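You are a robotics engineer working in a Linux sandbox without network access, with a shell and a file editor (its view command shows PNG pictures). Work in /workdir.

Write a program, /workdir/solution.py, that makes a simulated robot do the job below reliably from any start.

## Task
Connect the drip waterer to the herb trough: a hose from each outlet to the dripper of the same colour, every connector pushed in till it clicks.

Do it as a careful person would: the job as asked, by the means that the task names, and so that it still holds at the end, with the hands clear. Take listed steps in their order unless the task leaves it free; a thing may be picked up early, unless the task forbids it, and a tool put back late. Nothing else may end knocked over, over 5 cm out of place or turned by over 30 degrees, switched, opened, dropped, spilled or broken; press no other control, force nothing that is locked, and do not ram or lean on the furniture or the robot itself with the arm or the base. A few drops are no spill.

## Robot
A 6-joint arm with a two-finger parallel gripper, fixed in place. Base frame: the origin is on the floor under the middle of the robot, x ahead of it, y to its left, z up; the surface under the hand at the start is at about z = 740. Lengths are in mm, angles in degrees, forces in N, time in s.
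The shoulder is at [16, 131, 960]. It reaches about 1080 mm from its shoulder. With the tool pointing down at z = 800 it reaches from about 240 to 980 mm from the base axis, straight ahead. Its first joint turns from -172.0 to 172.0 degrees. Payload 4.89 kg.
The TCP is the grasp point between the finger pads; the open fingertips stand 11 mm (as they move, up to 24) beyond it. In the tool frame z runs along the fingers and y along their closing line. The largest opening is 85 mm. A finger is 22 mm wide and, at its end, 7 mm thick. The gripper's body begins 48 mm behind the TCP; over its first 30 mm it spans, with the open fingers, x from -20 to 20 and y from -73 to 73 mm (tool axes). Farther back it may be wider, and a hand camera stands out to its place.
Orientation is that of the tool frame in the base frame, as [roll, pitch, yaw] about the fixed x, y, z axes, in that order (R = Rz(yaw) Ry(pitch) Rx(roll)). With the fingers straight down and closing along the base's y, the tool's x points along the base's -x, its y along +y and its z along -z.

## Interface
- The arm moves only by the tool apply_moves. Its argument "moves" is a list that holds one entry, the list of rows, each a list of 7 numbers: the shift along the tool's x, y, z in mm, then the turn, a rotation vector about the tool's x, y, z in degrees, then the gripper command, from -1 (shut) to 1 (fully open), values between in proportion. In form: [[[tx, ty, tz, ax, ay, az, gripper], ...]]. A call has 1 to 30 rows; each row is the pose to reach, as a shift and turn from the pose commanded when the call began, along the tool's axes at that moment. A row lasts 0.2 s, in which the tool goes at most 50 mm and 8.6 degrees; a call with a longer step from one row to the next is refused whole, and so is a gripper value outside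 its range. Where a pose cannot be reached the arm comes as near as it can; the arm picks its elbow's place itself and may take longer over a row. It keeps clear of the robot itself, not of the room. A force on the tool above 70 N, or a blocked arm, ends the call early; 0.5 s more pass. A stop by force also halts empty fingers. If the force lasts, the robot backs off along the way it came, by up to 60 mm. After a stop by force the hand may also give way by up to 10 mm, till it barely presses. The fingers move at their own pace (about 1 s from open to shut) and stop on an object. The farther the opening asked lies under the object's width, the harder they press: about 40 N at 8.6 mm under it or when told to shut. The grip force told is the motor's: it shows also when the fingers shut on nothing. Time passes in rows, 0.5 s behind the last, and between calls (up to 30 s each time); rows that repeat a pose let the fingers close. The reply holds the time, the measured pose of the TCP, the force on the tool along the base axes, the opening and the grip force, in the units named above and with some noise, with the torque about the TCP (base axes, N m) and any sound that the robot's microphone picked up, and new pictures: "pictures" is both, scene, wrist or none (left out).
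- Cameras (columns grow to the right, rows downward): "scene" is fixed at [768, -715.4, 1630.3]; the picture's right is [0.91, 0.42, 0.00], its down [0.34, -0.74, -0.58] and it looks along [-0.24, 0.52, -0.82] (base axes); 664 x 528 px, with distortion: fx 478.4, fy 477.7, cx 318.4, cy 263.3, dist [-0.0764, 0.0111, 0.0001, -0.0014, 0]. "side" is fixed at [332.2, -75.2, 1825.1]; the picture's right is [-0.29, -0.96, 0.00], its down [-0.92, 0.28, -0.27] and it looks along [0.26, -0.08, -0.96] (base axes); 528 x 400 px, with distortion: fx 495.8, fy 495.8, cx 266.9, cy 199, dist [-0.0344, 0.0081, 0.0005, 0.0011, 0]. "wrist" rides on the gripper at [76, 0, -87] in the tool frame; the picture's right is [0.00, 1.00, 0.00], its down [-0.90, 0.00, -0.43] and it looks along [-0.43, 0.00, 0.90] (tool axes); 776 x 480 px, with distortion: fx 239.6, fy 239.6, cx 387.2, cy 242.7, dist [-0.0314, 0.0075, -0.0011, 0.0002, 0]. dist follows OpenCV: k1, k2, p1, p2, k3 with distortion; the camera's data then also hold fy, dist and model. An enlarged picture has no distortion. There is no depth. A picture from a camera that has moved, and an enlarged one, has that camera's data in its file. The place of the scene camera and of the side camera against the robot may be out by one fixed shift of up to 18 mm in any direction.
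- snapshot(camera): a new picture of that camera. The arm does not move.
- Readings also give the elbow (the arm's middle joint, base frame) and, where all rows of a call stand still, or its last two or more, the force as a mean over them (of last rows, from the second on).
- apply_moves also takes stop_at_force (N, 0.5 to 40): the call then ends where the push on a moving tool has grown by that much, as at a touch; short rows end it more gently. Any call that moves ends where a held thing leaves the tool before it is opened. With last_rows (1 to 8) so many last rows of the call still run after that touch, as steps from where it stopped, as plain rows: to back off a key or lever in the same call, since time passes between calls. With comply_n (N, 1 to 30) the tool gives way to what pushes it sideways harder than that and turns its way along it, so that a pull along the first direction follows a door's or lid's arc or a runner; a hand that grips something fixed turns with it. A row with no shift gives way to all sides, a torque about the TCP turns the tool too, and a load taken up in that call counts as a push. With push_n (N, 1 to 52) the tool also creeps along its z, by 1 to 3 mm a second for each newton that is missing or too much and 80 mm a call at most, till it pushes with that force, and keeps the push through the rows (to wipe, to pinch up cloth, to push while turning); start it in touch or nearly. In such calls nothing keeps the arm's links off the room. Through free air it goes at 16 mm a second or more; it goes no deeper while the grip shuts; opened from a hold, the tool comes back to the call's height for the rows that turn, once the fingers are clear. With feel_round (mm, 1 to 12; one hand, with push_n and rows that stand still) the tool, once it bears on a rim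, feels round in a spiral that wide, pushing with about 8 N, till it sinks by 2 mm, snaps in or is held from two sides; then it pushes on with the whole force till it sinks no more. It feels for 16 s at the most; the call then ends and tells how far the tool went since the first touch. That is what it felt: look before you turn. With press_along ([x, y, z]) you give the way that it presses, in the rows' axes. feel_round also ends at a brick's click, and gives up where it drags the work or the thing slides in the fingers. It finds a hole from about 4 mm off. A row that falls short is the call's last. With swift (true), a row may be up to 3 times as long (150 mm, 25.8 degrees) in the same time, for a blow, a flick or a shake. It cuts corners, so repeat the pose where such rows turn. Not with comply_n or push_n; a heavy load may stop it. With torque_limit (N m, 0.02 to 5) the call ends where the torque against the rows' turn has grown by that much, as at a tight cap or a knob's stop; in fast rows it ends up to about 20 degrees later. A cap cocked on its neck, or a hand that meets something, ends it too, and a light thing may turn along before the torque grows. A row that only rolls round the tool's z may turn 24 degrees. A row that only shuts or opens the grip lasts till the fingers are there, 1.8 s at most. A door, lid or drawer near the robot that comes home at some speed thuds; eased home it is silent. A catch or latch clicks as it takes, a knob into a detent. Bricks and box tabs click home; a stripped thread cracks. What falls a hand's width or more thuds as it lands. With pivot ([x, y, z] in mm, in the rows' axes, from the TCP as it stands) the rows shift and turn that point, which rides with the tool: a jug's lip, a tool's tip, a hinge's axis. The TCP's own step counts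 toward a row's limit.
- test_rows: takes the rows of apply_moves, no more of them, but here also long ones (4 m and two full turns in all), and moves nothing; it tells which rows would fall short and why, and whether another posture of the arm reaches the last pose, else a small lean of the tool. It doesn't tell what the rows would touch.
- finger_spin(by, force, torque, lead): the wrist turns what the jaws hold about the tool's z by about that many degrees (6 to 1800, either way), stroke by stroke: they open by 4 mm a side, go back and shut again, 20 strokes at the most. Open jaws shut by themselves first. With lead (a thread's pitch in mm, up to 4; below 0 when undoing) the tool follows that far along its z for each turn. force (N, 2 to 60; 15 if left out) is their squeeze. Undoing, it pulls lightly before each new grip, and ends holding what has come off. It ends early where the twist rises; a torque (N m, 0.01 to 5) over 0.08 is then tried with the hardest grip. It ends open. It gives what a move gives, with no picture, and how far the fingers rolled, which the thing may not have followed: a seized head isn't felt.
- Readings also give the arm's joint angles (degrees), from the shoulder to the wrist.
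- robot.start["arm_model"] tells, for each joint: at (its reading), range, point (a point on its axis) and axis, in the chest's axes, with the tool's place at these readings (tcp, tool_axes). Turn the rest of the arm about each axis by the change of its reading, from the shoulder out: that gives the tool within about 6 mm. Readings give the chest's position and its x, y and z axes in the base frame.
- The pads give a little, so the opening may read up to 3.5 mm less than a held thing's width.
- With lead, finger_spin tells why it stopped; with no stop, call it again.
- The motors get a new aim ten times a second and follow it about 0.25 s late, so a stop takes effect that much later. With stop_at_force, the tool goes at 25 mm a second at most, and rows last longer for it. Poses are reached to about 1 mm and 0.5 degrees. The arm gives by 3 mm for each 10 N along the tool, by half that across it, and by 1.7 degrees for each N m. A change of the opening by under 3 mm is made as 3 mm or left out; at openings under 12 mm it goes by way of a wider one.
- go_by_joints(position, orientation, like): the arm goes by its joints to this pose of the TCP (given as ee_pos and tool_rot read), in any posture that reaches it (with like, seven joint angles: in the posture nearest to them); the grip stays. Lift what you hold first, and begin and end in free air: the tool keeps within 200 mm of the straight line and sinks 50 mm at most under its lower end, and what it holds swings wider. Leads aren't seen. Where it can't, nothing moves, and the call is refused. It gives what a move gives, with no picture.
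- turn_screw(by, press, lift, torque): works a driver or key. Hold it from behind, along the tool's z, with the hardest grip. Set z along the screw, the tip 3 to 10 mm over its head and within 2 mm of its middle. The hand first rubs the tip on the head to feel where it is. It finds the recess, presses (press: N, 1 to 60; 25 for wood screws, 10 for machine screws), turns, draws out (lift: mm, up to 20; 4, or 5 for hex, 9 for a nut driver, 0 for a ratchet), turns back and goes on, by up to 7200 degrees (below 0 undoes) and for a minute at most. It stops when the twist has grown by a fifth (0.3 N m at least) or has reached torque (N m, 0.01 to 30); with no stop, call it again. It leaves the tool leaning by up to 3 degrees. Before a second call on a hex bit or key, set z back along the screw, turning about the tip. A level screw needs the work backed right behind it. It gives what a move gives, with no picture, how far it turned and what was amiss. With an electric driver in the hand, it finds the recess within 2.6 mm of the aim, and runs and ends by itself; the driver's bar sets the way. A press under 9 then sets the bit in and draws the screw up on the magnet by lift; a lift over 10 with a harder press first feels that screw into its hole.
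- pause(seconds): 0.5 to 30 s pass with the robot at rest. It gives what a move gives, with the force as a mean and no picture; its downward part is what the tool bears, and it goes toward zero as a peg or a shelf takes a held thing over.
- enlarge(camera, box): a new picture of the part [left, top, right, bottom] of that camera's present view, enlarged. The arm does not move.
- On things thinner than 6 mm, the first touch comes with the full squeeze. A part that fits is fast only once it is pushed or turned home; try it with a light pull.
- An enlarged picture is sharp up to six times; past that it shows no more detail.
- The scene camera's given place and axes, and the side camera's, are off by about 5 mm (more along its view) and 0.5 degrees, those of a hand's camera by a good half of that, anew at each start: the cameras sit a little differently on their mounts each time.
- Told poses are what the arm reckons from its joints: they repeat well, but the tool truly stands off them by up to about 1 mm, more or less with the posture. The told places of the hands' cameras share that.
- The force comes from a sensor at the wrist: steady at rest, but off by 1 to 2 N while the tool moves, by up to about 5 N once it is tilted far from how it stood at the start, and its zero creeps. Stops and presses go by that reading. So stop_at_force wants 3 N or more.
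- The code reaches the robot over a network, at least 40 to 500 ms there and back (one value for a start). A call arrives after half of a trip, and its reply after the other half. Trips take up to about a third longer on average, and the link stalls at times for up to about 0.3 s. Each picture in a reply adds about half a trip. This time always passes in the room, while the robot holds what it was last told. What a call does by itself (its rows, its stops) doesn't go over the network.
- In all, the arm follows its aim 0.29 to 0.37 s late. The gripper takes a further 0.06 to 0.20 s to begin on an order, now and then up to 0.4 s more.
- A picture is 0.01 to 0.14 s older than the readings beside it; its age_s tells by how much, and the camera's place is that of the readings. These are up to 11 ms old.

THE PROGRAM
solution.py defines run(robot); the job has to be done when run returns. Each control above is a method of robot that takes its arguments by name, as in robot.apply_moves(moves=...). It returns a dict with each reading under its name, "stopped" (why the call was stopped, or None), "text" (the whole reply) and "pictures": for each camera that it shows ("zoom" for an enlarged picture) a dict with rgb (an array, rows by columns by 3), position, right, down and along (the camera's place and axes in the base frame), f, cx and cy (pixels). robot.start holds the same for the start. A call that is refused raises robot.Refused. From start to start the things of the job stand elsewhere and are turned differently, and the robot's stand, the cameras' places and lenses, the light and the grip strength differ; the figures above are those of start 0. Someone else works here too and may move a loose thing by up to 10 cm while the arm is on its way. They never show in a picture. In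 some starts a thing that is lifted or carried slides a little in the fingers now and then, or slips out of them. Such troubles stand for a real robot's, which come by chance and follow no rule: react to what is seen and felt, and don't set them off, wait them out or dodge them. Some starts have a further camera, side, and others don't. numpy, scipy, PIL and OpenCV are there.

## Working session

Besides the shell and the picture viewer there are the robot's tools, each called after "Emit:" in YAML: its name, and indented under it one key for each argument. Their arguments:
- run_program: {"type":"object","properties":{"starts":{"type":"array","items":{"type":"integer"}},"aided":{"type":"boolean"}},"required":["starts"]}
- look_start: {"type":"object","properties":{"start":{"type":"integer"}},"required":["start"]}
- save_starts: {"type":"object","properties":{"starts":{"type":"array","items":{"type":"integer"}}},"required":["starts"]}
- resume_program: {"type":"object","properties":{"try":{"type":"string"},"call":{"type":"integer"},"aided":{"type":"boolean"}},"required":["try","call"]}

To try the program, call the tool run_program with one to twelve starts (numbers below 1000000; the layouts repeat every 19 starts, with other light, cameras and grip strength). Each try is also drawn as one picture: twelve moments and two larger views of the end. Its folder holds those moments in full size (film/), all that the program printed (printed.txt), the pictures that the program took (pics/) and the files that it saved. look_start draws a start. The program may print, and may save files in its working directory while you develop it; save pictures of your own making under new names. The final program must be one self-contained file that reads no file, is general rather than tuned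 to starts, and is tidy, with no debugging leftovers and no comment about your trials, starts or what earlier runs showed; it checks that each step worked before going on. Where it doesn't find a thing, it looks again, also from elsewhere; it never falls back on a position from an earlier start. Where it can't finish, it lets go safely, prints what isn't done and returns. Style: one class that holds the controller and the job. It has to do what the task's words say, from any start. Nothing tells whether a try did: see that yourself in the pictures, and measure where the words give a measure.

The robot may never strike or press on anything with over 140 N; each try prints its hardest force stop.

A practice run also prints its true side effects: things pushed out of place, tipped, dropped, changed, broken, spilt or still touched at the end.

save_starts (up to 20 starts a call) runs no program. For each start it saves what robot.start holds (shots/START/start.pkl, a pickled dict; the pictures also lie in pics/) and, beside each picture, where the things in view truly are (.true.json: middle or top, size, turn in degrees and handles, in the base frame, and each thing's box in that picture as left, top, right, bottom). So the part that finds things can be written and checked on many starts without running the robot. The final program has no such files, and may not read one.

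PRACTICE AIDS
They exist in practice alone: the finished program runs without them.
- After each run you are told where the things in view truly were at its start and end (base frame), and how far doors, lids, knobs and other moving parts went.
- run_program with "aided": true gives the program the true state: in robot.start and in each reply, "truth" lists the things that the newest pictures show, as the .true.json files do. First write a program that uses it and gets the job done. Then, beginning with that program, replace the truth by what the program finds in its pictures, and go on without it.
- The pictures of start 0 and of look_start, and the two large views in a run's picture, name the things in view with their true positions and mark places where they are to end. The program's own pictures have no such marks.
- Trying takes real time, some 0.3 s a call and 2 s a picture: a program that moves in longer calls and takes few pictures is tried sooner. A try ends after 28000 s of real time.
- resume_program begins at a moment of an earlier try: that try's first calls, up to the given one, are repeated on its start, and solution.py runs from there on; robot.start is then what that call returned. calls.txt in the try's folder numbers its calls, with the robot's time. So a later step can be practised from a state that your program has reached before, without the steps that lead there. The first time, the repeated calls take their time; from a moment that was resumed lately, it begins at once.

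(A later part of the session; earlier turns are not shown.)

Emit:
run_program:
  starts: [19,21,26,32,22,28]
  aided: true

```text
start 19: the program ran to its end; ended at 1660 s after 802 calls; force stops 0; side effects: none; picture: runs/012_start19/film.png
truly, at the start (base frame, mm): drip hose middle [630.0, 144.0, 754.0]; hose connector middle [511.0, 161.0, 757.0], turned -88.0 degrees; hose connector middle [513.0, 121.0, 757.0], turned -88.0 degrees; drip hose middle [632.0, 64.0, 754.0]; hose connector middle [514.0, 81.0, 757.0], turned -88.0 degrees; hose connector middle [515.0, 41.0, 757.0], turned -88.0 degrees; drip hose middle [634.0, -16.0, 754.0]; hose connector middle [516.0, 1.0, 757.0], turned -88.0 degrees; hose connector middle [517.0, -39.0, 757.0], turned -88.0 degrees; drip hose middle [647.0, -481.0, 754.0]; hose connector middle [528.0, -464.0, 757.0], turned -88.0 degrees; hose connector middle [530.0, -504.0, 757.0], turned -88.0 degrees; drip hose middle [650.0, -571.0, 754.0]; hose connector middle [531.0, -554.0, 757.0], turned -88.0 degrees; hose connector middle [532.0, -594.0, 757.0], turned -88.0 degrees
truly, at the end (base frame, mm): drip hose middle [650.0, -196.0, 938.0]; hose connector middle [552.0, -244.0, 845.0], turned -64.0 degrees; hose connector middle [709.0, -100.0, 847.0], turned -104.0 degrees; drip hose middle [633.0, -173.0, 957.0]; hose connector middle [711.0, -170.0, 847.0], turned -156.0 degrees; hose connector middle [551.0, -164.0, 845.0], turned -107.0 degrees; drip hose middle [634.0, -262.0, 943.0]; hose connector middle [715.0, -309.0, 847.0], turned -153.0 degrees; hose connector middle [552.0, -205.0, 845.0], turned 178.0 degrees; drip hose middle [636.0, -340.0, 949.0]; hose connector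 middle [717.0, -379.0, 847.0], turned -91.0 degrees; hose connector middle [554.0, -285.0, 845.0], turned -92.0 degrees; drip hose middle [620.0, -224.0, 908.0]; hose connector middle [555.0, -323.0, 845.0], turned -88.0 degrees; hose connector middle [713.0, -240.0, 847.0], turned -99.0 degrees; drip waterer middle [553.0, -244.0, 792.0], turned -88.0 degrees
Green hose: a connector is no longer where it was seen; looking again.
The red hose has clicked in at both ends.
The yellow hose has clicked in at both ends.
The green hose has clicked in at both ends.
The blue hose has clicked in at both ends.
The purple hose has clicked in at both ends.

start 21: the program ran to its end; ended at 1662 s after 922 calls; force stops 0; side effects: none; picture: runs/012_start21/film.png
truly, at the start (base frame, mm): drip hose middle [672.0, -464.0, 754.0]; hose connector middle [608.0, -362.0, 757.0], turned -139.0 degrees; hose connector middle [578.0, -388.0, 757.0], turned -139.0 degrees; drip hose middle [611.0, -517.0, 754.0]; hose connector middle [548.0, -415.0, 757.0], turned -139.0 degrees; hose connector middle [518.0, -441.0, 757.0], turned -139.0 degrees; drip hose middle [551.0, -569.0, 754.0]; hose connector middle [488.0, -467.0, 757.0], turned -139.0 degrees; hose connector middle [458.0, -494.0, 757.0], turned -139.0 degrees; drip hose middle [202.0, -877.0, 754.0]; hose connector middle [139.0, -775.0, 757.0], turned -139.0 degrees; hose connector middle [109.0, -801.0, 757.0], turned -139.0 degrees; drip hose middle [135.0, -936.0, 754.0]; hose connector middle [72.0, -834.0, 757.0], turned -139.0 degrees; hose connector middle [42.0, -861.0, 757.0], turned -139.0 degrees
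truly, at the end (base frame, mm): drip hose middle [576.0, -550.0, 758.0]; hose connector middle [568.0, -417.0, 757.0], turned -165.0 degrees; hose connector middle [458.0, -493.0, 768.0], turned -130.0 degrees; drip hose middle [535.0, -581.0, 755.0]; hose connector middle [451.0, -502.0, 758.0], turned -124.0 degrees; hose connector middle [468.0, -484.0, 757.0], turned -151.0 degrees; drip hose middle [374.0, -719.0, 945.0]; hose connector middle [378.0, -818.0, 847.0], turned 164.0 degrees; hose connector middle [354.0, -626.0, 845.0], turned 124.0 degrees; drip hose middle [306.0, -775.0, 950.0]; hose connector middle [325.0, -864.0, 847.0], turned -137.0 degrees; hose connector middle [294.0, -679.0, 845.0], turned -150.0 degrees; drip hose middle [379.0, -689.0, 918.0]; hose connector middle [264.0, -704.0, 845.0], turned -112.0 degrees; hose connector middle [430.0, -772.0, 847.0], turned -162.0 degrees; drip waterer middle [324.0, -652.0, 792.0], turned -139.0 degrees
Purple hose: no loose connector lies where it can be taken well; looking again.
Purple hose: no loose connector lies where it can be taken well; looking again.
Purple hose: no loose connector lies where it can be taken well; looking again.
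Red hose: the fingers met something beside a connector; looking again.

start 26: the program ran to its end; ended at 1744 s after 903 calls; force stops 0; side effects: none; picture: runs/012_start26/film.png
truly, at the start (base frame, mm): drip hose middle [483.0, 441.0, 754.0]; hose connector middle [365.0, 460.0, 757.0], turned -90.0 degrees; hose connector middle [365.0, 420.0, 757.0], turned -90.0 degrees; drip hose middle [483.0, 361.0, 754.0]; hose connector middle [365.0, 380.0, 757.0], turned -90.0 degrees; hose connector middle [365.0, 340.0, 757.0], turned -90.0 degrees; drip hose middle [484.0, 281.0, 754.0]; hose connector middle [365.0, 300.0, 757.0], turned -90.0 degrees; hose connector middle [366.0, 260.0, 757.0], turned -90.0 degrees; drip hose middle [486.0, -184.0, 754.0]; hose connector middle [367.0, -165.0, 757.0], turned -90.0 degrees; hose connector middle [367.0, -205.0, 757.0], turned -90.0 degrees; drip hose middle [486.0, -274.0, 754.0]; hose connector middle [368.0, -255.0, 757.0], turned -90.0 degrees; hose connector middle [368.0, -295.0, 757.0], turned -90.0 degrees; herb trough middle [581.0, 56.0, 822.0], turned -90.0 degrees
truly, at the end (base frame, mm): drip hose middle [483.0, 441.0, 754.0]; hose connector middle [365.0, 460.0, 757.0], turned -90.0 degrees; hose connector middle [366.0, 428.0, 757.0], turned -94.0 degrees; drip hose middle [427.0, 161.0, 799.0]; hose connector middle [286.0, 155.0, 752.0], turned -98.0 degrees; hose connector middle [393.0, 131.0, 845.0], turned -134.0 degrees; drip hose middle [460.0, 18.0, 949.0]; hose connector middle [557.0, -14.0, 848.0], turned -155.0 degrees; hose connector middle [395.0, 91.0, 845.0], turned -120.0 degrees; drip hose middle [495.0, -20.0, 933.0]; hose connector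 middle [557.0, -83.0, 847.0], turned -89.0 degrees; hose connector middle [395.0, 11.0, 846.0], turned -27.0 degrees; drip hose middle [478.0, 1.0, 954.0]; hose connector middle [557.0, 56.0, 847.0], turned -123.0 degrees; hose connector middle [396.0, -29.0, 845.0], turned 106.0 degrees; drip waterer middle [395.0, 51.0, 792.0], turned -90.0 degrees
Red hose: the fingers missed a connector; looking again.
Red hose: the free end of a hose cannot be taken; looking again.
Red hose: the free end of a hose cannot be taken; looking again.
Red hose: the free end of a hose cannot be taken; looking again.

start 32: the program ran to its end; ended at 1719 s after 917 calls; force stops 0; side effects: none; picture: runs/012_start32/film.png
truly, at the start (base frame, mm): drip hose middle [745.0, 153.0, 754.0]; hose connector middle [626.0, 164.0, 757.0], turned -86.0 degrees; hose connector middle [629.0, 124.0, 757.0], turned -86.0 degrees; drip hose middle [751.0, 74.0, 754.0]; hose connector middle [632.0, 84.0, 757.0], turned -86.0 degrees; hose connector middle [635.0, 44.0, 757.0], turned -86.0 degrees; drip hose middle [757.0, -6.0, 754.0]; hose connector middle [638.0, 5.0, 757.0], turned -86.0 degrees; hose connector middle [641.0, -35.0, 757.0], turned -86.0 degrees; drip hose middle [794.0, -470.0, 754.0]; hose connector middle [674.0, -459.0, 757.0], turned -86.0 degrees; hose connector middle [677.0, -499.0, 757.0], turned -86.0 degrees; drip hose middle [801.0, -560.0, 754.0]; hose connector middle [681.0, -549.0, 757.0], turned -86.0 degrees; hose connector middle [684.0, -589.0, 757.0], turned -86.0 degrees; drip waterer middle [687.0, -237.0, 792.0], turned -86.0 degrees
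truly, at the end (base frame, mm): drip hose middle [779.0, -183.0, 940.0]; hose connector middle [686.0, -237.0, 845.0], turned -70.0 degrees; hose connector middle [836.0, -85.0, 847.0], turned -89.0 degrees; drip hose middle [763.0, -166.0, 956.0]; hose connector middle [841.0, -155.0, 847.0], turned -162.0 degrees; hose connector middle [681.0, -158.0, 845.0], turned -92.0 degrees; drip hose middle [774.0, -190.0, 895.0]; hose connector middle [852.0, -294.0, 848.0], turned -151.0 degrees; hose connector middle [684.0, -198.0, 845.0], turned 168.0 degrees; drip hose middle [795.0, -270.0, 921.0]; hose connector middle [857.0, -363.0, 847.0], turned -91.0 degrees; hose connector middle [690.0, -277.0, 845.0], turned -116.0 degrees; drip hose middle [760.0, -233.0, 934.0]; hose connector middle [693.0, -317.0, 845.0], turned -93.0 degrees; hose connector middle [846.0, -225.0, 847.0], turned 31.0 degrees; drip waterer middle [687.0, -237.0, 792.0], turned -86.0 degrees
Purple hose: the fingers met something beside a connector; looking again.
Green hose: a connector is no longer where it was seen; looking again.
The purple hose has clicked in at both ends.
The blue hose has clicked in at both ends.
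The green hose has clicked in at both ends.
The yellow hose has clicked in at both ends.
The red hose has clicked in at both ends, but was not seen all along.

start 22: the program ran to its end; ended at 1516 s after 679 calls; force stops 0; side effects: none; picture: runs/012_start22/film.png
truly, at the start (base frame, mm): drip hose middle [800.0, -109.0, 754.0]; hose connector middle [727.0, -14.0, 757.0], turned -133.0 degrees; hose connector middle [700.0, -43.0, 757.0], turned -133.0 degrees; drip hose middle [745.0, -167.0, 754.0]; hose connector middle [673.0, -72.0, 757.0], turned -133.0 degrees; hose connector middle [645.0, -101.0, 757.0], turned -133.0 degrees; drip hose middle [690.0, -226.0, 754.0]; hose connector middle [618.0, -130.0, 757.0], turned -133.0 degrees; hose connector middle [590.0, -159.0, 757.0], turned -133.0 degrees; drip hose middle [372.0, -564.0, 754.0]; hose connector middle [299.0, -469.0, 757.0], turned -133.0 degrees; hose connector middle [272.0, -498.0, 757.0], turned -133.0 degrees; drip hose middle [310.0, -630.0, 754.0]; hose connector middle [238.0, -535.0, 757.0], turned -133.0 degrees; hose connector middle [210.0, -564.0, 757.0], turned -133.0 degrees; drip waterer middle [472.0, -329.0, 792.0], turned -133.0 degrees
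truly, at the end (base frame, mm): drip hose middle [800.0, -109.0, 754.0]; hose connector middle [728.0, -13.0, 757.0], turned -133.0 degrees; hose connector middle [700.0, -43.0, 757.0], turned -134.0 degrees; drip hose middle [745.0, -167.0, 754.0]; hose connector middle [673.0, -72.0, 757.0], turned -133.0 degrees; hose connector middle [645.0, -101.0, 757.0], turned -133.0 degrees; drip hose middle [507.0, -399.0, 953.0]; hose connector middle [541.0, -490.0, 847.0], turned 162.0 degrees; hose connector middle [499.0, -300.0, 845.0], turned 130.0 degrees; drip hose middle [463.0, -455.0, 950.0]; hose connector middle [493.0, -541.0, 847.0], turned -136.0 degrees; hose connector middle [444.0, -358.0, 845.0], turned -153.0 degrees; drip hose middle [292.0, -643.0, 754.0]; hose connector middle [221.0, -541.0, 758.0], turned -126.0 degrees; hose connector middle [164.0, -623.0, 757.0], turned -109.0 degrees; herb trough middle [606.0, -456.0, 822.0], turned -133.0 degrees
Blue hose: a connector was lost or stopped on its way; looking again.
Blue hose: a connector was lost or stopped on its way; looking again.
Purple hose: the fingers met something beside a connector; looking again.
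Purple hose: a connector was lost or stopped on its way; looking again.

start 28: the program ran to its end; ended at 1050 s after 545 calls; force stops 0; side effects: none; picture: runs/012_start28/film.png
truly, at the start (base frame, mm): drip hose middle [642.0, -373.0, 754.0]; hose connector middle [581.0, -270.0, 757.0], turned -140.0 degrees; hose connector middle [551.0, -296.0, 757.0], turned -140.0 degrees; drip hose middle [581.0, -425.0, 754.0]; hose connector middle [520.0, -321.0, 757.0], turned -140.0 degrees; hose connector middle [490.0, -347.0, 757.0], turned -140.0 degrees; drip hose middle [520.0, -476.0, 754.0]; hose connector middle [459.0, -373.0, 757.0], turned -140.0 degrees; hose connector middle [428.0, -399.0, 757.0], turned -140.0 degrees; drip hose middle [165.0, -776.0, 754.0]; hose connector middle [104.0, -673.0, 757.0], turned -140.0 degrees; hose connector middle [73.0, -699.0, 757.0], turned -140.0 degrees; drip hose middle [96.0, -834.0, 754.0]; hose connector middle [35.0, -731.0, 757.0], turned -140.0 degrees; hose connector middle [4.0, -757.0, 757.0], turned -140.0 degrees; drip waterer middle [291.0, -554.0, 792.0], turned -140.0 degrees
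truly, at the end (base frame, mm): drip hose middle [642.0, -373.0, 754.0]; hose connector middle [581.0, -270.0, 757.0], turned -140.0 degrees; hose connector middle [551.0, -296.0, 757.0], turned -140.0 degrees; drip hose middle [581.0, -425.0, 754.0]; hose connector middle [520.0, -321.0, 757.0], turned -140.0 degrees; hose connector middle [490.0, -347.0, 757.0], turned -140.0 degrees; drip hose middle [316.0, -629.0, 952.0]; hose connector middle [341.0, -722.0, 847.0], turned 165.0 degrees; hose connector middle [321.0, -528.0, 845.0], turned 151.0 degrees; drip hose middle [196.0, -799.0, 755.0]; hose connector middle [147.0, -691.0, 759.0], turned -130.0 degrees; hose connector middle [82.0, -742.0, 757.0], turned -127.0 degrees; drip hose middle [93.0, -835.0, 754.0]; hose connector middle [17.0, -744.0, 757.0], turned -131.0 degrees; hose connector middle [4.0, -757.0, 757.0], turned -140.0 degrees; herb trough middle [410.0, -695.0, 822.0], turned -140.0 degrees
Blue hose: a connector was lost or stopped on its way; looking again.
Blue hose: a connector was lost or stopped on its way; looking again.
Blue hose: a connector was lost or stopped on its way; looking again.
Blue hose: a connector was lost or stopped on its way; looking again.
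```

```bash
cd /workdir; ls; ls dev runs; wc -l dev/core.py dev/hooks.py; sed -n 1,420p dev/core.py
```

```text
dev
pics
runs
shots
solution.py
start0
dev:
base.py
core.py
core_v1.py
core_v2.py
e1.py
e2.py
e3.py
e4.py
e5.py
ed.py
fix.pkl
hooks.py
lay.py
layouts.pkl
lg.sh
mk.sh
mont.py
off.py
t1.py
t10.py
t11.py
t12.py
t2.py
t3.py
t4.py
t5.py
t6.py
t7.py
t8.py
t9.py
vis.py
wt.py
x1.py
x2.py
x3.py
x4.py

runs:
002_start6
003_start6
004_start6
005_start6
006_start1
006_start10
006_start14
006_start3
007_start12
007_start2
007_start7
007_start9
008_start0
008_start1
008_start10
008_start12
008_start13
008_start14
008_start15
008_start16
008_start18
008_start2
008_start3
008_start6
009_start7
010_start0
010_start13
010_start3
011_start11
011_start6
012_start19
012_start21
012_start22
012_start26
012_start28
012_start32
 1164 dev/core.py
   84 dev/hooks.py
 1248 total
"""Connects each outlet of a drip waterer to the dripper of the same colour in a herb trough.

Lengths are in mm and angles in degrees. A connector is a pair (middle of its body, unit vector
towards its tip); a tool pose is a pair (TCP, rotation matrix), both in the base frame.
"""
import colorsys
import contextlib
import itertools

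import cv2
import numpy as np
from scipy import ndimage, optimize, spatial
from scipy.spatial.transform import Rotation

EAST, UP = np.array([1.0, 0.0, 0.0]), np.array([0.0, 0.0, 1.0])
OUTLETS, DRIPPERS = 0, 1
HUES = {"red": 0, "orange": 25, "yellow": 50, "green": 120, "blue": 220, "purple": 285}

# The arm, and the joint angles that it is kept within.
UPPER_ARM, FOREARM, SIDE_STEP, WRIST_STEP, HAND = 425.0, 392.0, 134.0, 100.0, 242.3
JOINT_LOW = np.array([-165, -30, 12, -60, 20, -170])
JOINT_HIGH = np.array([165, 105, 154, 238, 144, 170])

# The hand, in the tool frame.
OPENING, FINGER_END, PAD_HALF = 30.0, 24.0, 11.0
GAZE = np.array([-0.15, 0.0, 0.99])  # middle of what the wrist camera sees past the fingers
HAND_BOXES = [  # (x from, x to, y from, y to, z from, z to) at OPENING, mirrored in y
    (-11, 11, 15, 22, -10, 24), (-12, 12, 16, 29, -15, 6), (-14, 14, 16, 39, -45, -12),
    (-20, 20, 0, 63, -88, -45), (-39, 39, -39, 39, -215, -85), (-58, -38, -22, 22, -120, -70),
    (66, 96, -15, 15, -113, -82), (38, 84, -14, 14, -128, -105)]

# A connector, along its axis from the middle of its body.
TIP, BODY, BOOT = 23.0, 12.0, 20.0
HOSE_LENGTH, TRACE_STEP = 405.0, 6.0
HANG = 175.0  # how far a hose's free end hangs below the other, when that is held upright
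LANDINGS = np.array([(64, 2), (64, 12), (66, 22), (72, 10)])  # and how far beside and ahead of it
FAR_EDGES = [  # straight pieces of one half of its outline: two ends of (along, towards the eye, sideways)
    ((11, 2.9, 7), (6, 2.9, 7)), ((6, 2.9, 7), (1, 2.9, 7)), ((0, 2.9, 7), (-5, 2.9, 7)), ((-5, 2.9, 7), (-10, 2.9, 7)),
    ((21.5, 0, 3), (19, 0, 3)), ((19, 0, 3), (16.5, 0, 3)), ((-15, 0, 4.2), (-19, 0, 3.5)),
    ((12, 7, 0), (12, 7, 2.6)), ((12, 6.4, 3.5), (12, 3.5, 6.4)), ((-12, 7, 0), (-12, 7, 2.6)), ((23, 2, 0), (23, 2, 1))]
PLUG_EDGES = FAR_EDGES[:4] + FAR_EDGES[6:10]
HELD_EDGES = [  # the same for what shows between the fingers; the last piece is the end of the tip
    ((21.5, 0, 3), (18.5, 0, 3)), ((18.5, 0, 3), (15.5, 0, 3)), ((11, 7, 2.9), (5, 7, 2.9)), ((-3, 7, 2.9), (-10, 7, 2.9)),
    ((-15, 0, 4.15), (-19, 0, 3.6)), ((12, 7, 0), (12, 7, 2.6)), ((12, 6.4, 3.5), (12, 3.5, 6.4)),
    ((-20, 3.5, 0), (-20, 2.9, 2)), ((22, 2.9, 0.8), (22, 1.8, 2.4)), ((22.1, 0, 2.9), (22.9, 0, 2.1)), ((23, 2, 0), (23, 1.6, 1.2))]
FAINT = {"looks": 0.2, "colour": 0.03}  # the step at which an edge counts half
FAR_FIT = [("looks", 5), ("looks", 4), ("looks", 3), ("looks", 2), ("colour", 1.2), ("colour", 1.2)]
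HELD_FIT = [("colour", 0.8), ("colour", 0.5), ("colour", 0.3), ("colour", 0.3)]
GREY, BRASS, BLACK = 0, 1, 2
PATTERN = [(-15, GREY), (-9, GREY), (0, GREY), (9, GREY), (17, BRASS), (21, BRASS), (-25, BLACK), (-32, BLACK)]

# The waterer and the trough, measured from the tops of their sockets.
TABLE, SOCKET_RADIUS, OUTLET_HEIGHT = 740.0, 12.0, 85.0
CASES = [((0, 0, -60), (47, 107, 50)), ((26, 0, -74), (50, 180, 50))]  # middle and half size
PLANT_OFFSET, PLANT_RADIUS, PLANT_HEIGHT = 47.0, 22.0, 52.0
ARCH_HEIGHT, CLEAR_HEIGHT, EYE_HEIGHT = 215.0, 250.0, 385.0
LIFT, HOVER, DEPTH, SET_BACK = 60.0, 20.0, 3.0, 4.0
TRIES, AWKWARD = 8, 125  # failures allowed for a colour; the cost of a plan that is better not tried
LEANS, ROUNDS, BACK_OFFS = np.arange(30, 86, 5), np.arange(0, 360, 15), (70, 170)
SEARCH = [(0, 295), (0, -295), (80, 100), (80, -100), (200, 300), (200, -300), (0, 520), (0, -520), (-140, 120),
          (-140, -120), (200, 520), (200, -520), (300, 100), (300, -100)]  # from the outlets: towards the trough, along the row
PECKS = sorted(((1.6 * (a + b % 2 / 2), 1.4 * b) for a in range(-3, 4) for b in range(-2, 3)),
               key=lambda peck: np.hypot(peck[0], 1.3 * peck[1]))[:19]


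def unit(v):
    return np.asarray(v, float) / np.linalg.norm(v, axis=-1, keepdims=True)


def dot(a, b):
    return (a * b).sum(-1)


def across(v, axis):
    """The direction of v, less its part along the axis."""
    return unit(v - dot(v, axis)[..., None] * axis + 1e-9)


def frame(z, x):
    z, x = np.broadcast_arrays(unit(z), across(x, unit(z)))
    return np.stack([x, np.cross(z, x), z], -1)


def swung(v, axis, degrees):
    """v turned about an axis at right angles to it."""
    a = np.radians(degrees)[..., None]
    return np.cos(a) * v + np.sin(a) * np.cross(axis, v)


def angle(a, b):
    return np.degrees(np.arccos(np.clip(dot(unit(a), unit(b)), -1, 1)))


def yaw_between(a, b):
    """The turn about the vertical that takes one direction to another."""
    return np.degrees(np.arctan2(a[..., 0] * b[..., 1] - a[..., 1] * b[..., 0], dot(a[..., :2], b[..., :2])))


def ramp(x, zero, one):
    return np.clip((x - zero) / (one - zero), 0, 1)


def lattice(*axes):
    return np.stack(np.meshgrid(*axes, indexing="ij"), -1)


def project(view, points):
    """Pixels of points in a picture; what is behind the camera falls outside it."""
    d = (points - view["position"]) @ view["axes"]
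    x, y = np.moveaxis(d[..., :2] / np.maximum(d[..., 2:], 1e-3), -1, 0)
    if view.get("dist") is not None:
        r = np.minimum(x * x + y * y, 3)
        x, y = np.array([x, y]) * (1 + view["dist"][0] * r + view["dist"][1] * r * r)
    return np.stack([view["f"] * x + view["cx"], view.get("fy", view["f"]) * y + view["cy"]], -1)


def sample(image, pixels):
    flat = np.clip(pixels, -9, 9999).astype(np.float32).reshape(-1, 2)
    grid = np.pad(flat, ((0, -len(flat) % 1024), (0, 0))).reshape(-1, 1024, 2)
    values = cv2.remap(image, grid, None, cv2.INTER_LINEAR).reshape(-1, *image.shape[2:])
    return values[:len(flat)].reshape(pixels.shape[:-1] + image.shape[2:])


def top_view(view, middle, half, grain):
    """The picture redrawn on the level plane through `middle`, and the plane's points."""
    steps = np.arange(-half, half + grain / 2, grain)
    points = middle + lattice(steps, steps, [0])[:, :, 0]
    return sample(view["rgb"].astype(np.float32), project(view, points)), points


def ring_mean(image, inner, outer, grain):
    n = int(outer / grain) + 1
    radius = np.hypot(*np.mgrid[-n:n + 1, -n:n + 1]) * grain
    ring = ((radius >= inner) & (radius <= outer)).astype(np.float32)
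    return cv2.filter2D(image, -1, ring / ring.sum())


def tint_match(pixels, colours):
    """How well pixels agree with colours, whatever their brightness."""
    a, b = (rgb / (rgb.sum(-1, keepdims=True) + 10) for rgb in (pixels, colours))
    return np.exp(-dot(a - b, a - b) / 0.1 ** 2)


def peaks(score, size, least):
    found = np.argwhere((score == ndimage.maximum_filter(score, size)) & (score > least))
    return tuple(found[np.argsort(-score[tuple(found.T)])].T)


def socket_score(image, grain):
    """How much each place of a top view is an evenly coloured face round a colourless hole."""
    face = ring_mean(image, 5.5, 9.5, grain)
    spread = np.sqrt(np.maximum(ring_mean(image ** 2, 5.5, 9.5, grain) - face ** 2, 0).sum(-1))
    hole, colour = ring_mean(np.ptp(image, axis=-1), 0, 3.2, grain), np.ptp(face, axis=-1)
    return (colour - hole - 1.5 * spread) / (colour + 15), face


def find_hole(view, near, within):
    """Where the hole of a socket shows on the level plane through `near`, or None."""
    grain, border = 0.25, 40
    image, points = top_view(view, near, within + border * grain, grain)
    score, face = socket_score(image, grain)
    score = score[border:-border, border:-border]
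    if score.max() < 0.15:
        return None
    best = tuple(np.add(np.unravel_index(score.argmax(), score.shape), border))
    pale, hole = ramp(np.ptp(image, axis=-1) / np.ptp(face[best]), 0.75, 0.3), points[best]
    for _ in range(3):
        weight = pale * (np.linalg.norm(points - hole, axis=-1) < 5.5) + 1e-9
        hole = (points * weight[..., None]).sum((0, 1)) / weight.sum()
    return hole


def outline(view, middle, axis, edges):
    """Pixels of the ends of a connector's edge pieces."""
    towards = across(view["position"] - middle, axis)
    basis = np.stack([axis, towards, np.cross(axis, towards)], -2)
    both_halves = np.concatenate([edges, np.multiply(edges, [1, 1, -1])])
    return project(view, middle[..., None, None, :] + both_halves @ basis[..., None, :, :])


def edge_contrast(image, ends, offsets):
    """The image's step across each edge piece at offsets (pixels) from it, and the pieces' normals."""
    first, run = ends[..., 0, :], ends[..., 1, :] - ends[..., 0, :]
    normal = unit(run[..., ::-1] * [1, -1] + 1e-9)
    on_edge = first[..., None, :] + np.linspace(0.1, 0.9, 5)[:, None] * run[..., None, :]
    pixels = on_edge[..., None, :] + offsets[:, None] * normal[..., None, None, :]
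    step = sample(image, pixels + normal[..., None, None, :]) - sample(image, pixels - normal[..., None, None, :])
    return np.linalg.norm(step.mean(-3), axis=-1), normal


def fit_connector(views, middle, axis, edges, rounds):
    """Draws a connector's outline onto the edges in the pictures; gives it and the share of edges met.

    Each round names the image to use and how far (mm) to seek. Each of several pictures may be a little off.
    """
    basis = frame(axis, UP + [0.3, 0.2, 0])[:, :2]
    scales = [view["f"] / np.linalg.norm(middle - view["position"]) for view in views]
    priors = np.append(np.full(5, 0.02), np.full(2 * len(views), 0.5))

    def connector(x):
        return middle + x[:3], unit(axis + basis @ x[3:5] / BOOT)

    def outlines(x):
        return [outline(v, *connector(x), edges) + off * k for v, off, k in zip(views, x[5:].reshape(-1, 2), scales)]

    def gaps(x):
        return dot(np.mean(outlines(x), 2) - places, normals) / np.reshape(scales, (-1, 1))

    x, steps = np.zeros(len(priors)), np.linspace(-1, 1, 41)
    for image, reach in rounds:
        marks = []
        for view, ends, scale in zip(views, outlines(x), scales):
            contrast, normal = edge_contrast(view[image], ends, steps * reach * scale)
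            crest = contrast == ndimage.maximum_filter1d(contrast, 3, axis=1)
            crest[:, [0, -1]] = False
            best = (crest * np.sqrt(contrast) * np.exp(-0.5 * steps ** 2)).argmax(1)
            found = (crest * contrast)[np.arange(len(best)), best]
            marks.append((ends.mean(1) + normal * steps[best, None] * reach * scale, normal, found / (found + FAINT[image])))
        places, normals, weights = map(np.array, zip(*marks))
        x = optimize.least_squares(lambda x: np.append(gaps(x) * weights, x * priors), x, loss="cauchy", f_scale=reach / 4).x
    return connector(x), np.mean((np.abs(gaps(x)) < reach / 2) & (weights > 0.25))


def straight(start, goal):
    """The straight way between two poses, as a function of the share of it that is done."""
    turn = Rotation.from_matrix(start[1].T @ goal[1]).as_rotvec()
    return lambda share: (start[0] + share * (goal[0] - start[0]), start[1] @ Rotation.from_rotvec(share * turn).as_matrix())


def paced(way, step, twist=8.0):
    """Poses along a way, at most `step` mm and `twist` degrees apart."""
    share = np.linspace(0, 1, 400)
    positions, turns = way(share[:, None])
    turned = np.degrees(Rotation.from_matrix(turns[:-1].swapaxes(1, 2) @ turns[1:]).magnitude())
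    rows = np.append(0, np.cumsum(np.maximum(np.linalg.norm(np.diff(positions, axis=0), axis=1) / step, turned / twist) + 1e-9))
    return list(zip(*way(np.interp(np.linspace(0, rows[-1], int(rows[-1]) + 2)[1:], rows, share)[:, None])))


def hand_balls():
    """The hand as balls (x, y, z, radius) in the tool frame."""
    balls = []
    for box in np.reshape(HAND_BOXES, (-1, 3, 2)):
        radius = np.ptp(box, axis=1).min() / 2
        axes = [np.linspace(a + radius, b - radius, int(np.ceil((b - a) / radius / 1.5 - 4 / 3 - 1e-6)) + 1)
                for a, b in box]
        balls += [(*p, radius) for p in lattice(*axes).reshape(-1, 3)]
        if radius < 30:
            balls += [(*p, 0) for p in lattice(*box).reshape(-1, 3)]
    return np.unique(np.concatenate([balls, np.multiply(balls, [1, -1, 1, 1])]), axis=0)


def grip_pose(middle, axis, heading, lean, depth):
    """The tool pose that holds a connector, leaning off its axis, with the fingers pointing along `heading`."""
    cos, sin = np.cos(np.radians(lean))[..., None], np.sin(np.radians(lean))[..., None]
    turn = frame(cos * axis + sin * heading, sin * axis - cos * heading)
    end = middle + (BODY - SET_BACK - PAD_HALF * sin) * axis + np.asarray(depth)[..., None] * heading
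    return end - FINGER_END * turn[..., 2], turn


def holding_pose(held, heading, tip):
    """The tool pose that has a held connector upright with its tip at this place."""
    turn = frame(-UP, heading) @ frame(held[1], UP).T
    return tip - turn @ (held[0] + TIP * held[1]), turn


def carry_yaws(connector, grips, seats):
    """How far a connector is twisted about the vertical between each way round of taking it and of seating it."""
    upright = Rotation.align_vectors([-UP], [connector[1]])[0]
    return yaw_between(upright.apply(grips[1][0, :, :, 1])[:, None], seats[1][0, :, :, 1])


class Trouble(Exception):
    """A step that did not work out, and the tool poses that are better avoided from now on."""

    def __init__(self, what, *poses):
        super().__init__(what)
        self.poses = poses


class HoseJob:
    def __init__(self, robot):
        self.robot = robot
        self.shoulder = np.array(robot.start["chest position"]) + robot.start["arm_model"]["point"][0]
        self.clicks = self.surveys = 0
        self.read(robot.start)
        self.aim, self.opening = self.pose, 85.0
        lens = self.view_of(robot.start["pictures"]["wrist"])
        self.lens = dict(lens, position=(lens["position"] - self.pose[0]) @ self.pose[1],
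                         axes=self.pose[1].T @ lens["axes"])
        self.mount = np.zeros(6)  # the wrist camera's shift and turn from where it is said to be
        self.white = np.full(3, 200.0)
        self.balls = hand_balls()
        self.sockets = np.zeros((2, 5, 3))  # [outlets or drippers, colour]
        self.colours = np.zeros((2, 5, 3))
        self.filled = np.zeros((2, 5), bool)
        self.hoses = {}  # colour: points along its hose
        self.spares = []  # (connector, points along its hose) for the ends of the loose hoses
        self.joined = np.zeros(5, bool)  # colours whose hose was seen to run from outlet to dripper
        self.failed = []  # tool poses at which a try went wrong
        self.held = self.taken_at = None  # the connector in the tool frame, and the pose in which it was taken
        self.top = TABLE + 10 + OUTLET_HEIGHT  # height of the outlets

    # ---------------------------------------------------------------- the arm

    def joints(self, position, turn):
        """Joint angles for tool poses (NaN if there are none), and points along the wrist and forearm."""
        z = turn[..., 2]
        wrist = position - HAND * z - self.shoulder
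        with np.errstate(invalid="ignore"):
            base = np.arctan2(wrist[..., 1], wrist[..., 0]) - np.arcsin(SIDE_STEP / np.hypot(wrist[..., 0], wrist[..., 1]))
            ahead = swung(EAST, UP, np.degrees(base))
            left = np.cross(UP, ahead)
            pitch = np.degrees(np.arctan2(dot(z, ahead), z[..., 2])) % 360 - 90
            link = swung(UP, left, pitch)
            end = wrist - WRIST_STEP * link - SIDE_STEP * left
            elbow = np.arccos((dot(end, end) - UPPER_ARM ** 2 - FOREARM ** 2) / (2 * UPPER_ARM * FOREARM))
            lift = np.arctan2(dot(end, ahead), end[..., 2]) - np.arctan2(FOREARM * np.sin(elbow), UPPER_ARM + FOREARM * np.cos(elbow))
            roll = np.arctan2(-dot(turn[..., 0], np.cross(z, link)), -dot(turn[..., 0], link))
            base, lift, elbow, roll = np.degrees([base, lift, elbow, roll])
            q = np.stack([base, lift, elbow, lift + elbow - pitch + 90, angle(z, left), roll], -1)
        fore = swung(UP, left, lift + elbow)
        return q, self.shoulder + np.stack([wrist, end + SIDE_STEP * left, end, end - 100 * fore, end - 200 * fore], -2)

    def reaches(self, position, turn):
        q = self.joints(position, turn)[0]
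        clear_of_stand = q[..., 1] > -6 - 0.3 * np.maximum(60 - q[..., 0], 0)
        return ((q > JOINT_LOW) & (q < JOINT_HIGH)).all(-1) & clear_of_stand

    def tool_pose(self, q):
        base, lift, elbow, bend, swing, roll = np.moveaxis(q, -1, 0)
        left, pitch = swung(EAST, UP, base + 90), lift + elbow - bend + 90
        upper, fore, link = (swung(UP, left, degrees) for degrees in (lift, lift + elbow, pitch))
        z = swung(left, -link, swing)
        position = self.shoulder + UPPER_ARM * upper + FOREARM * fore + SIDE_STEP * left + WRIST_STEP * link + HAND * z
        return position, frame(z, -swung(link, z, roll))

    def read(self, reply):
        self.reply = reply
        self.pose = np.array(reply["ee_pos"], float), Rotation.from_euler("xyz", reply["tool_rot"], degrees=True).as_matrix()
        self.force = np.array(reply.get("mean force", reply["ft_force"]), float)
        self.clicks += any(line.startswith("heard") and ("snap" in line or "click" in line) for line in reply["text"].splitlines())

    def follow(self, poses, **options):
        """Sends the tool through poses, one to a row; tells whether it got to the end."""
        grip = min(self.opening / 42.5 - 1, 1.0)
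        for first in range(0, len(poses), 30):
            part, (origin, axes) = poses[first:first + 30], self.aim
            rows = [[*((p - origin) @ axes).tolist(), *Rotation.from_matrix(axes.T @ r).as_rotvec(degrees=True).tolist(), grip]
                    for p, r in part]
            self.read(self.robot.apply_moves(moves=[rows], **options))
            if self.reply["stopped"] or "out of reach" in self.reply["text"]:
                self.aim = self.pose
                return False
            self.aim = part[-1]
        return True

    def go(self, position, turn=None, step=40.0, rest=0, **options):
        """Moves the tool along a straight line, then holds still for some rows."""
        goal = position, self.aim[1] if turn is None else turn
        return self.follow(paced(straight(self.aim, goal), step) + [goal] * rest, **options)

    def settle(self):
        """Comes to rest in free air, so that the next move starts from the measured pose."""
        self.follow([self.aim] * 2)
        self.aim = self.pose

    def set_opening(self, opening):
        self.opening = opening
        self.follow([self.aim] * 4)

    def highest(self, position, turn):
        """The pose raised towards the free air above the hoses, as far as the arm reaches."""
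        above = position + np.arange(0, max(self.top + CLEAR_HEIGHT - position[2], 0) + 5, 10)[:, None] * UP
        return above[max(np.cumprod(self.reaches(above, turn)).sum() - 1, 0)], turn

    def sweep(self, start, goal, level):
        """The way between two poses that the joints allow, kept up at a level and within reach."""
        first, last = (self.joints(*pose)[0] for pose in (start, goal))
        if np.isnan(first + last).any():
            return straight(start, goal)

        def way(lift, inward):
            def poses(share):
                positions, turns = self.tool_pose(first + share * (last - first))
                middle = np.minimum(1, 4 * np.minimum(share, 1 - share))
                line = start[0][2] + share * (goal[0][2] - start[0][2])
                wanted = line + middle * np.maximum(level - line, 0)
                return (positions + lift * np.maximum(wanted - positions[:, 2:], 0) * UP
                        + inward * middle * across(self.shoulder - positions, UP)), turns
            return poses

        ways = [way(lift, inward) for lift in (1, 0.7, 0.4, 0) for inward in (0, 50, -50, 100, -100)]
        return max(ways, key=lambda poses: self.reaches(*poses(np.linspace(0, 1, 40)[:, None])).sum())

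    def travel(self, position, turn):
        """Moves the empty hand to a pose by way of the free air above the hoses."""
        self.go(*self.highest(*self.aim), step=48)
        return self.follow(paced(self.sweep(self.aim, (position, turn), self.top + CLEAR_HEIGHT), 48))

    def descend(self, position, turn):
        """Goes down to a pose, slowly and ready to stop once among the rigid things."""
        above = position + max(self.top + 110 - position[2], 0) * UP
        if self.aim[0][2] > above[2] and not self.go(above, turn, step=35):
            return False
        return self.go(position, turn, step=5, stop_at_force=9)

    # ---------------------------------------------------------------- the things in the way

    def row_frame(self, row):
        """Middle and axes (away from the waterer's front, along the row, up) of a row of sockets."""
        middle = self.sockets[row].mean(0)
        along = np.linalg.svd(self.sockets[row] - middle)[2][0]
        away = np.cross(along, UP)
        return middle, frame(UP, away * np.sign(away @ np.diff(self.sockets.mean(1), axis=0)[0]))

    def ranks(self):
        """Each socket's number in its row, from -2 to 2."""
        return np.argsort(np.argsort(self.sockets @ self.row_frame(OUTLETS)[1][:, 1])) - 2

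    def clearance(self, points):
```

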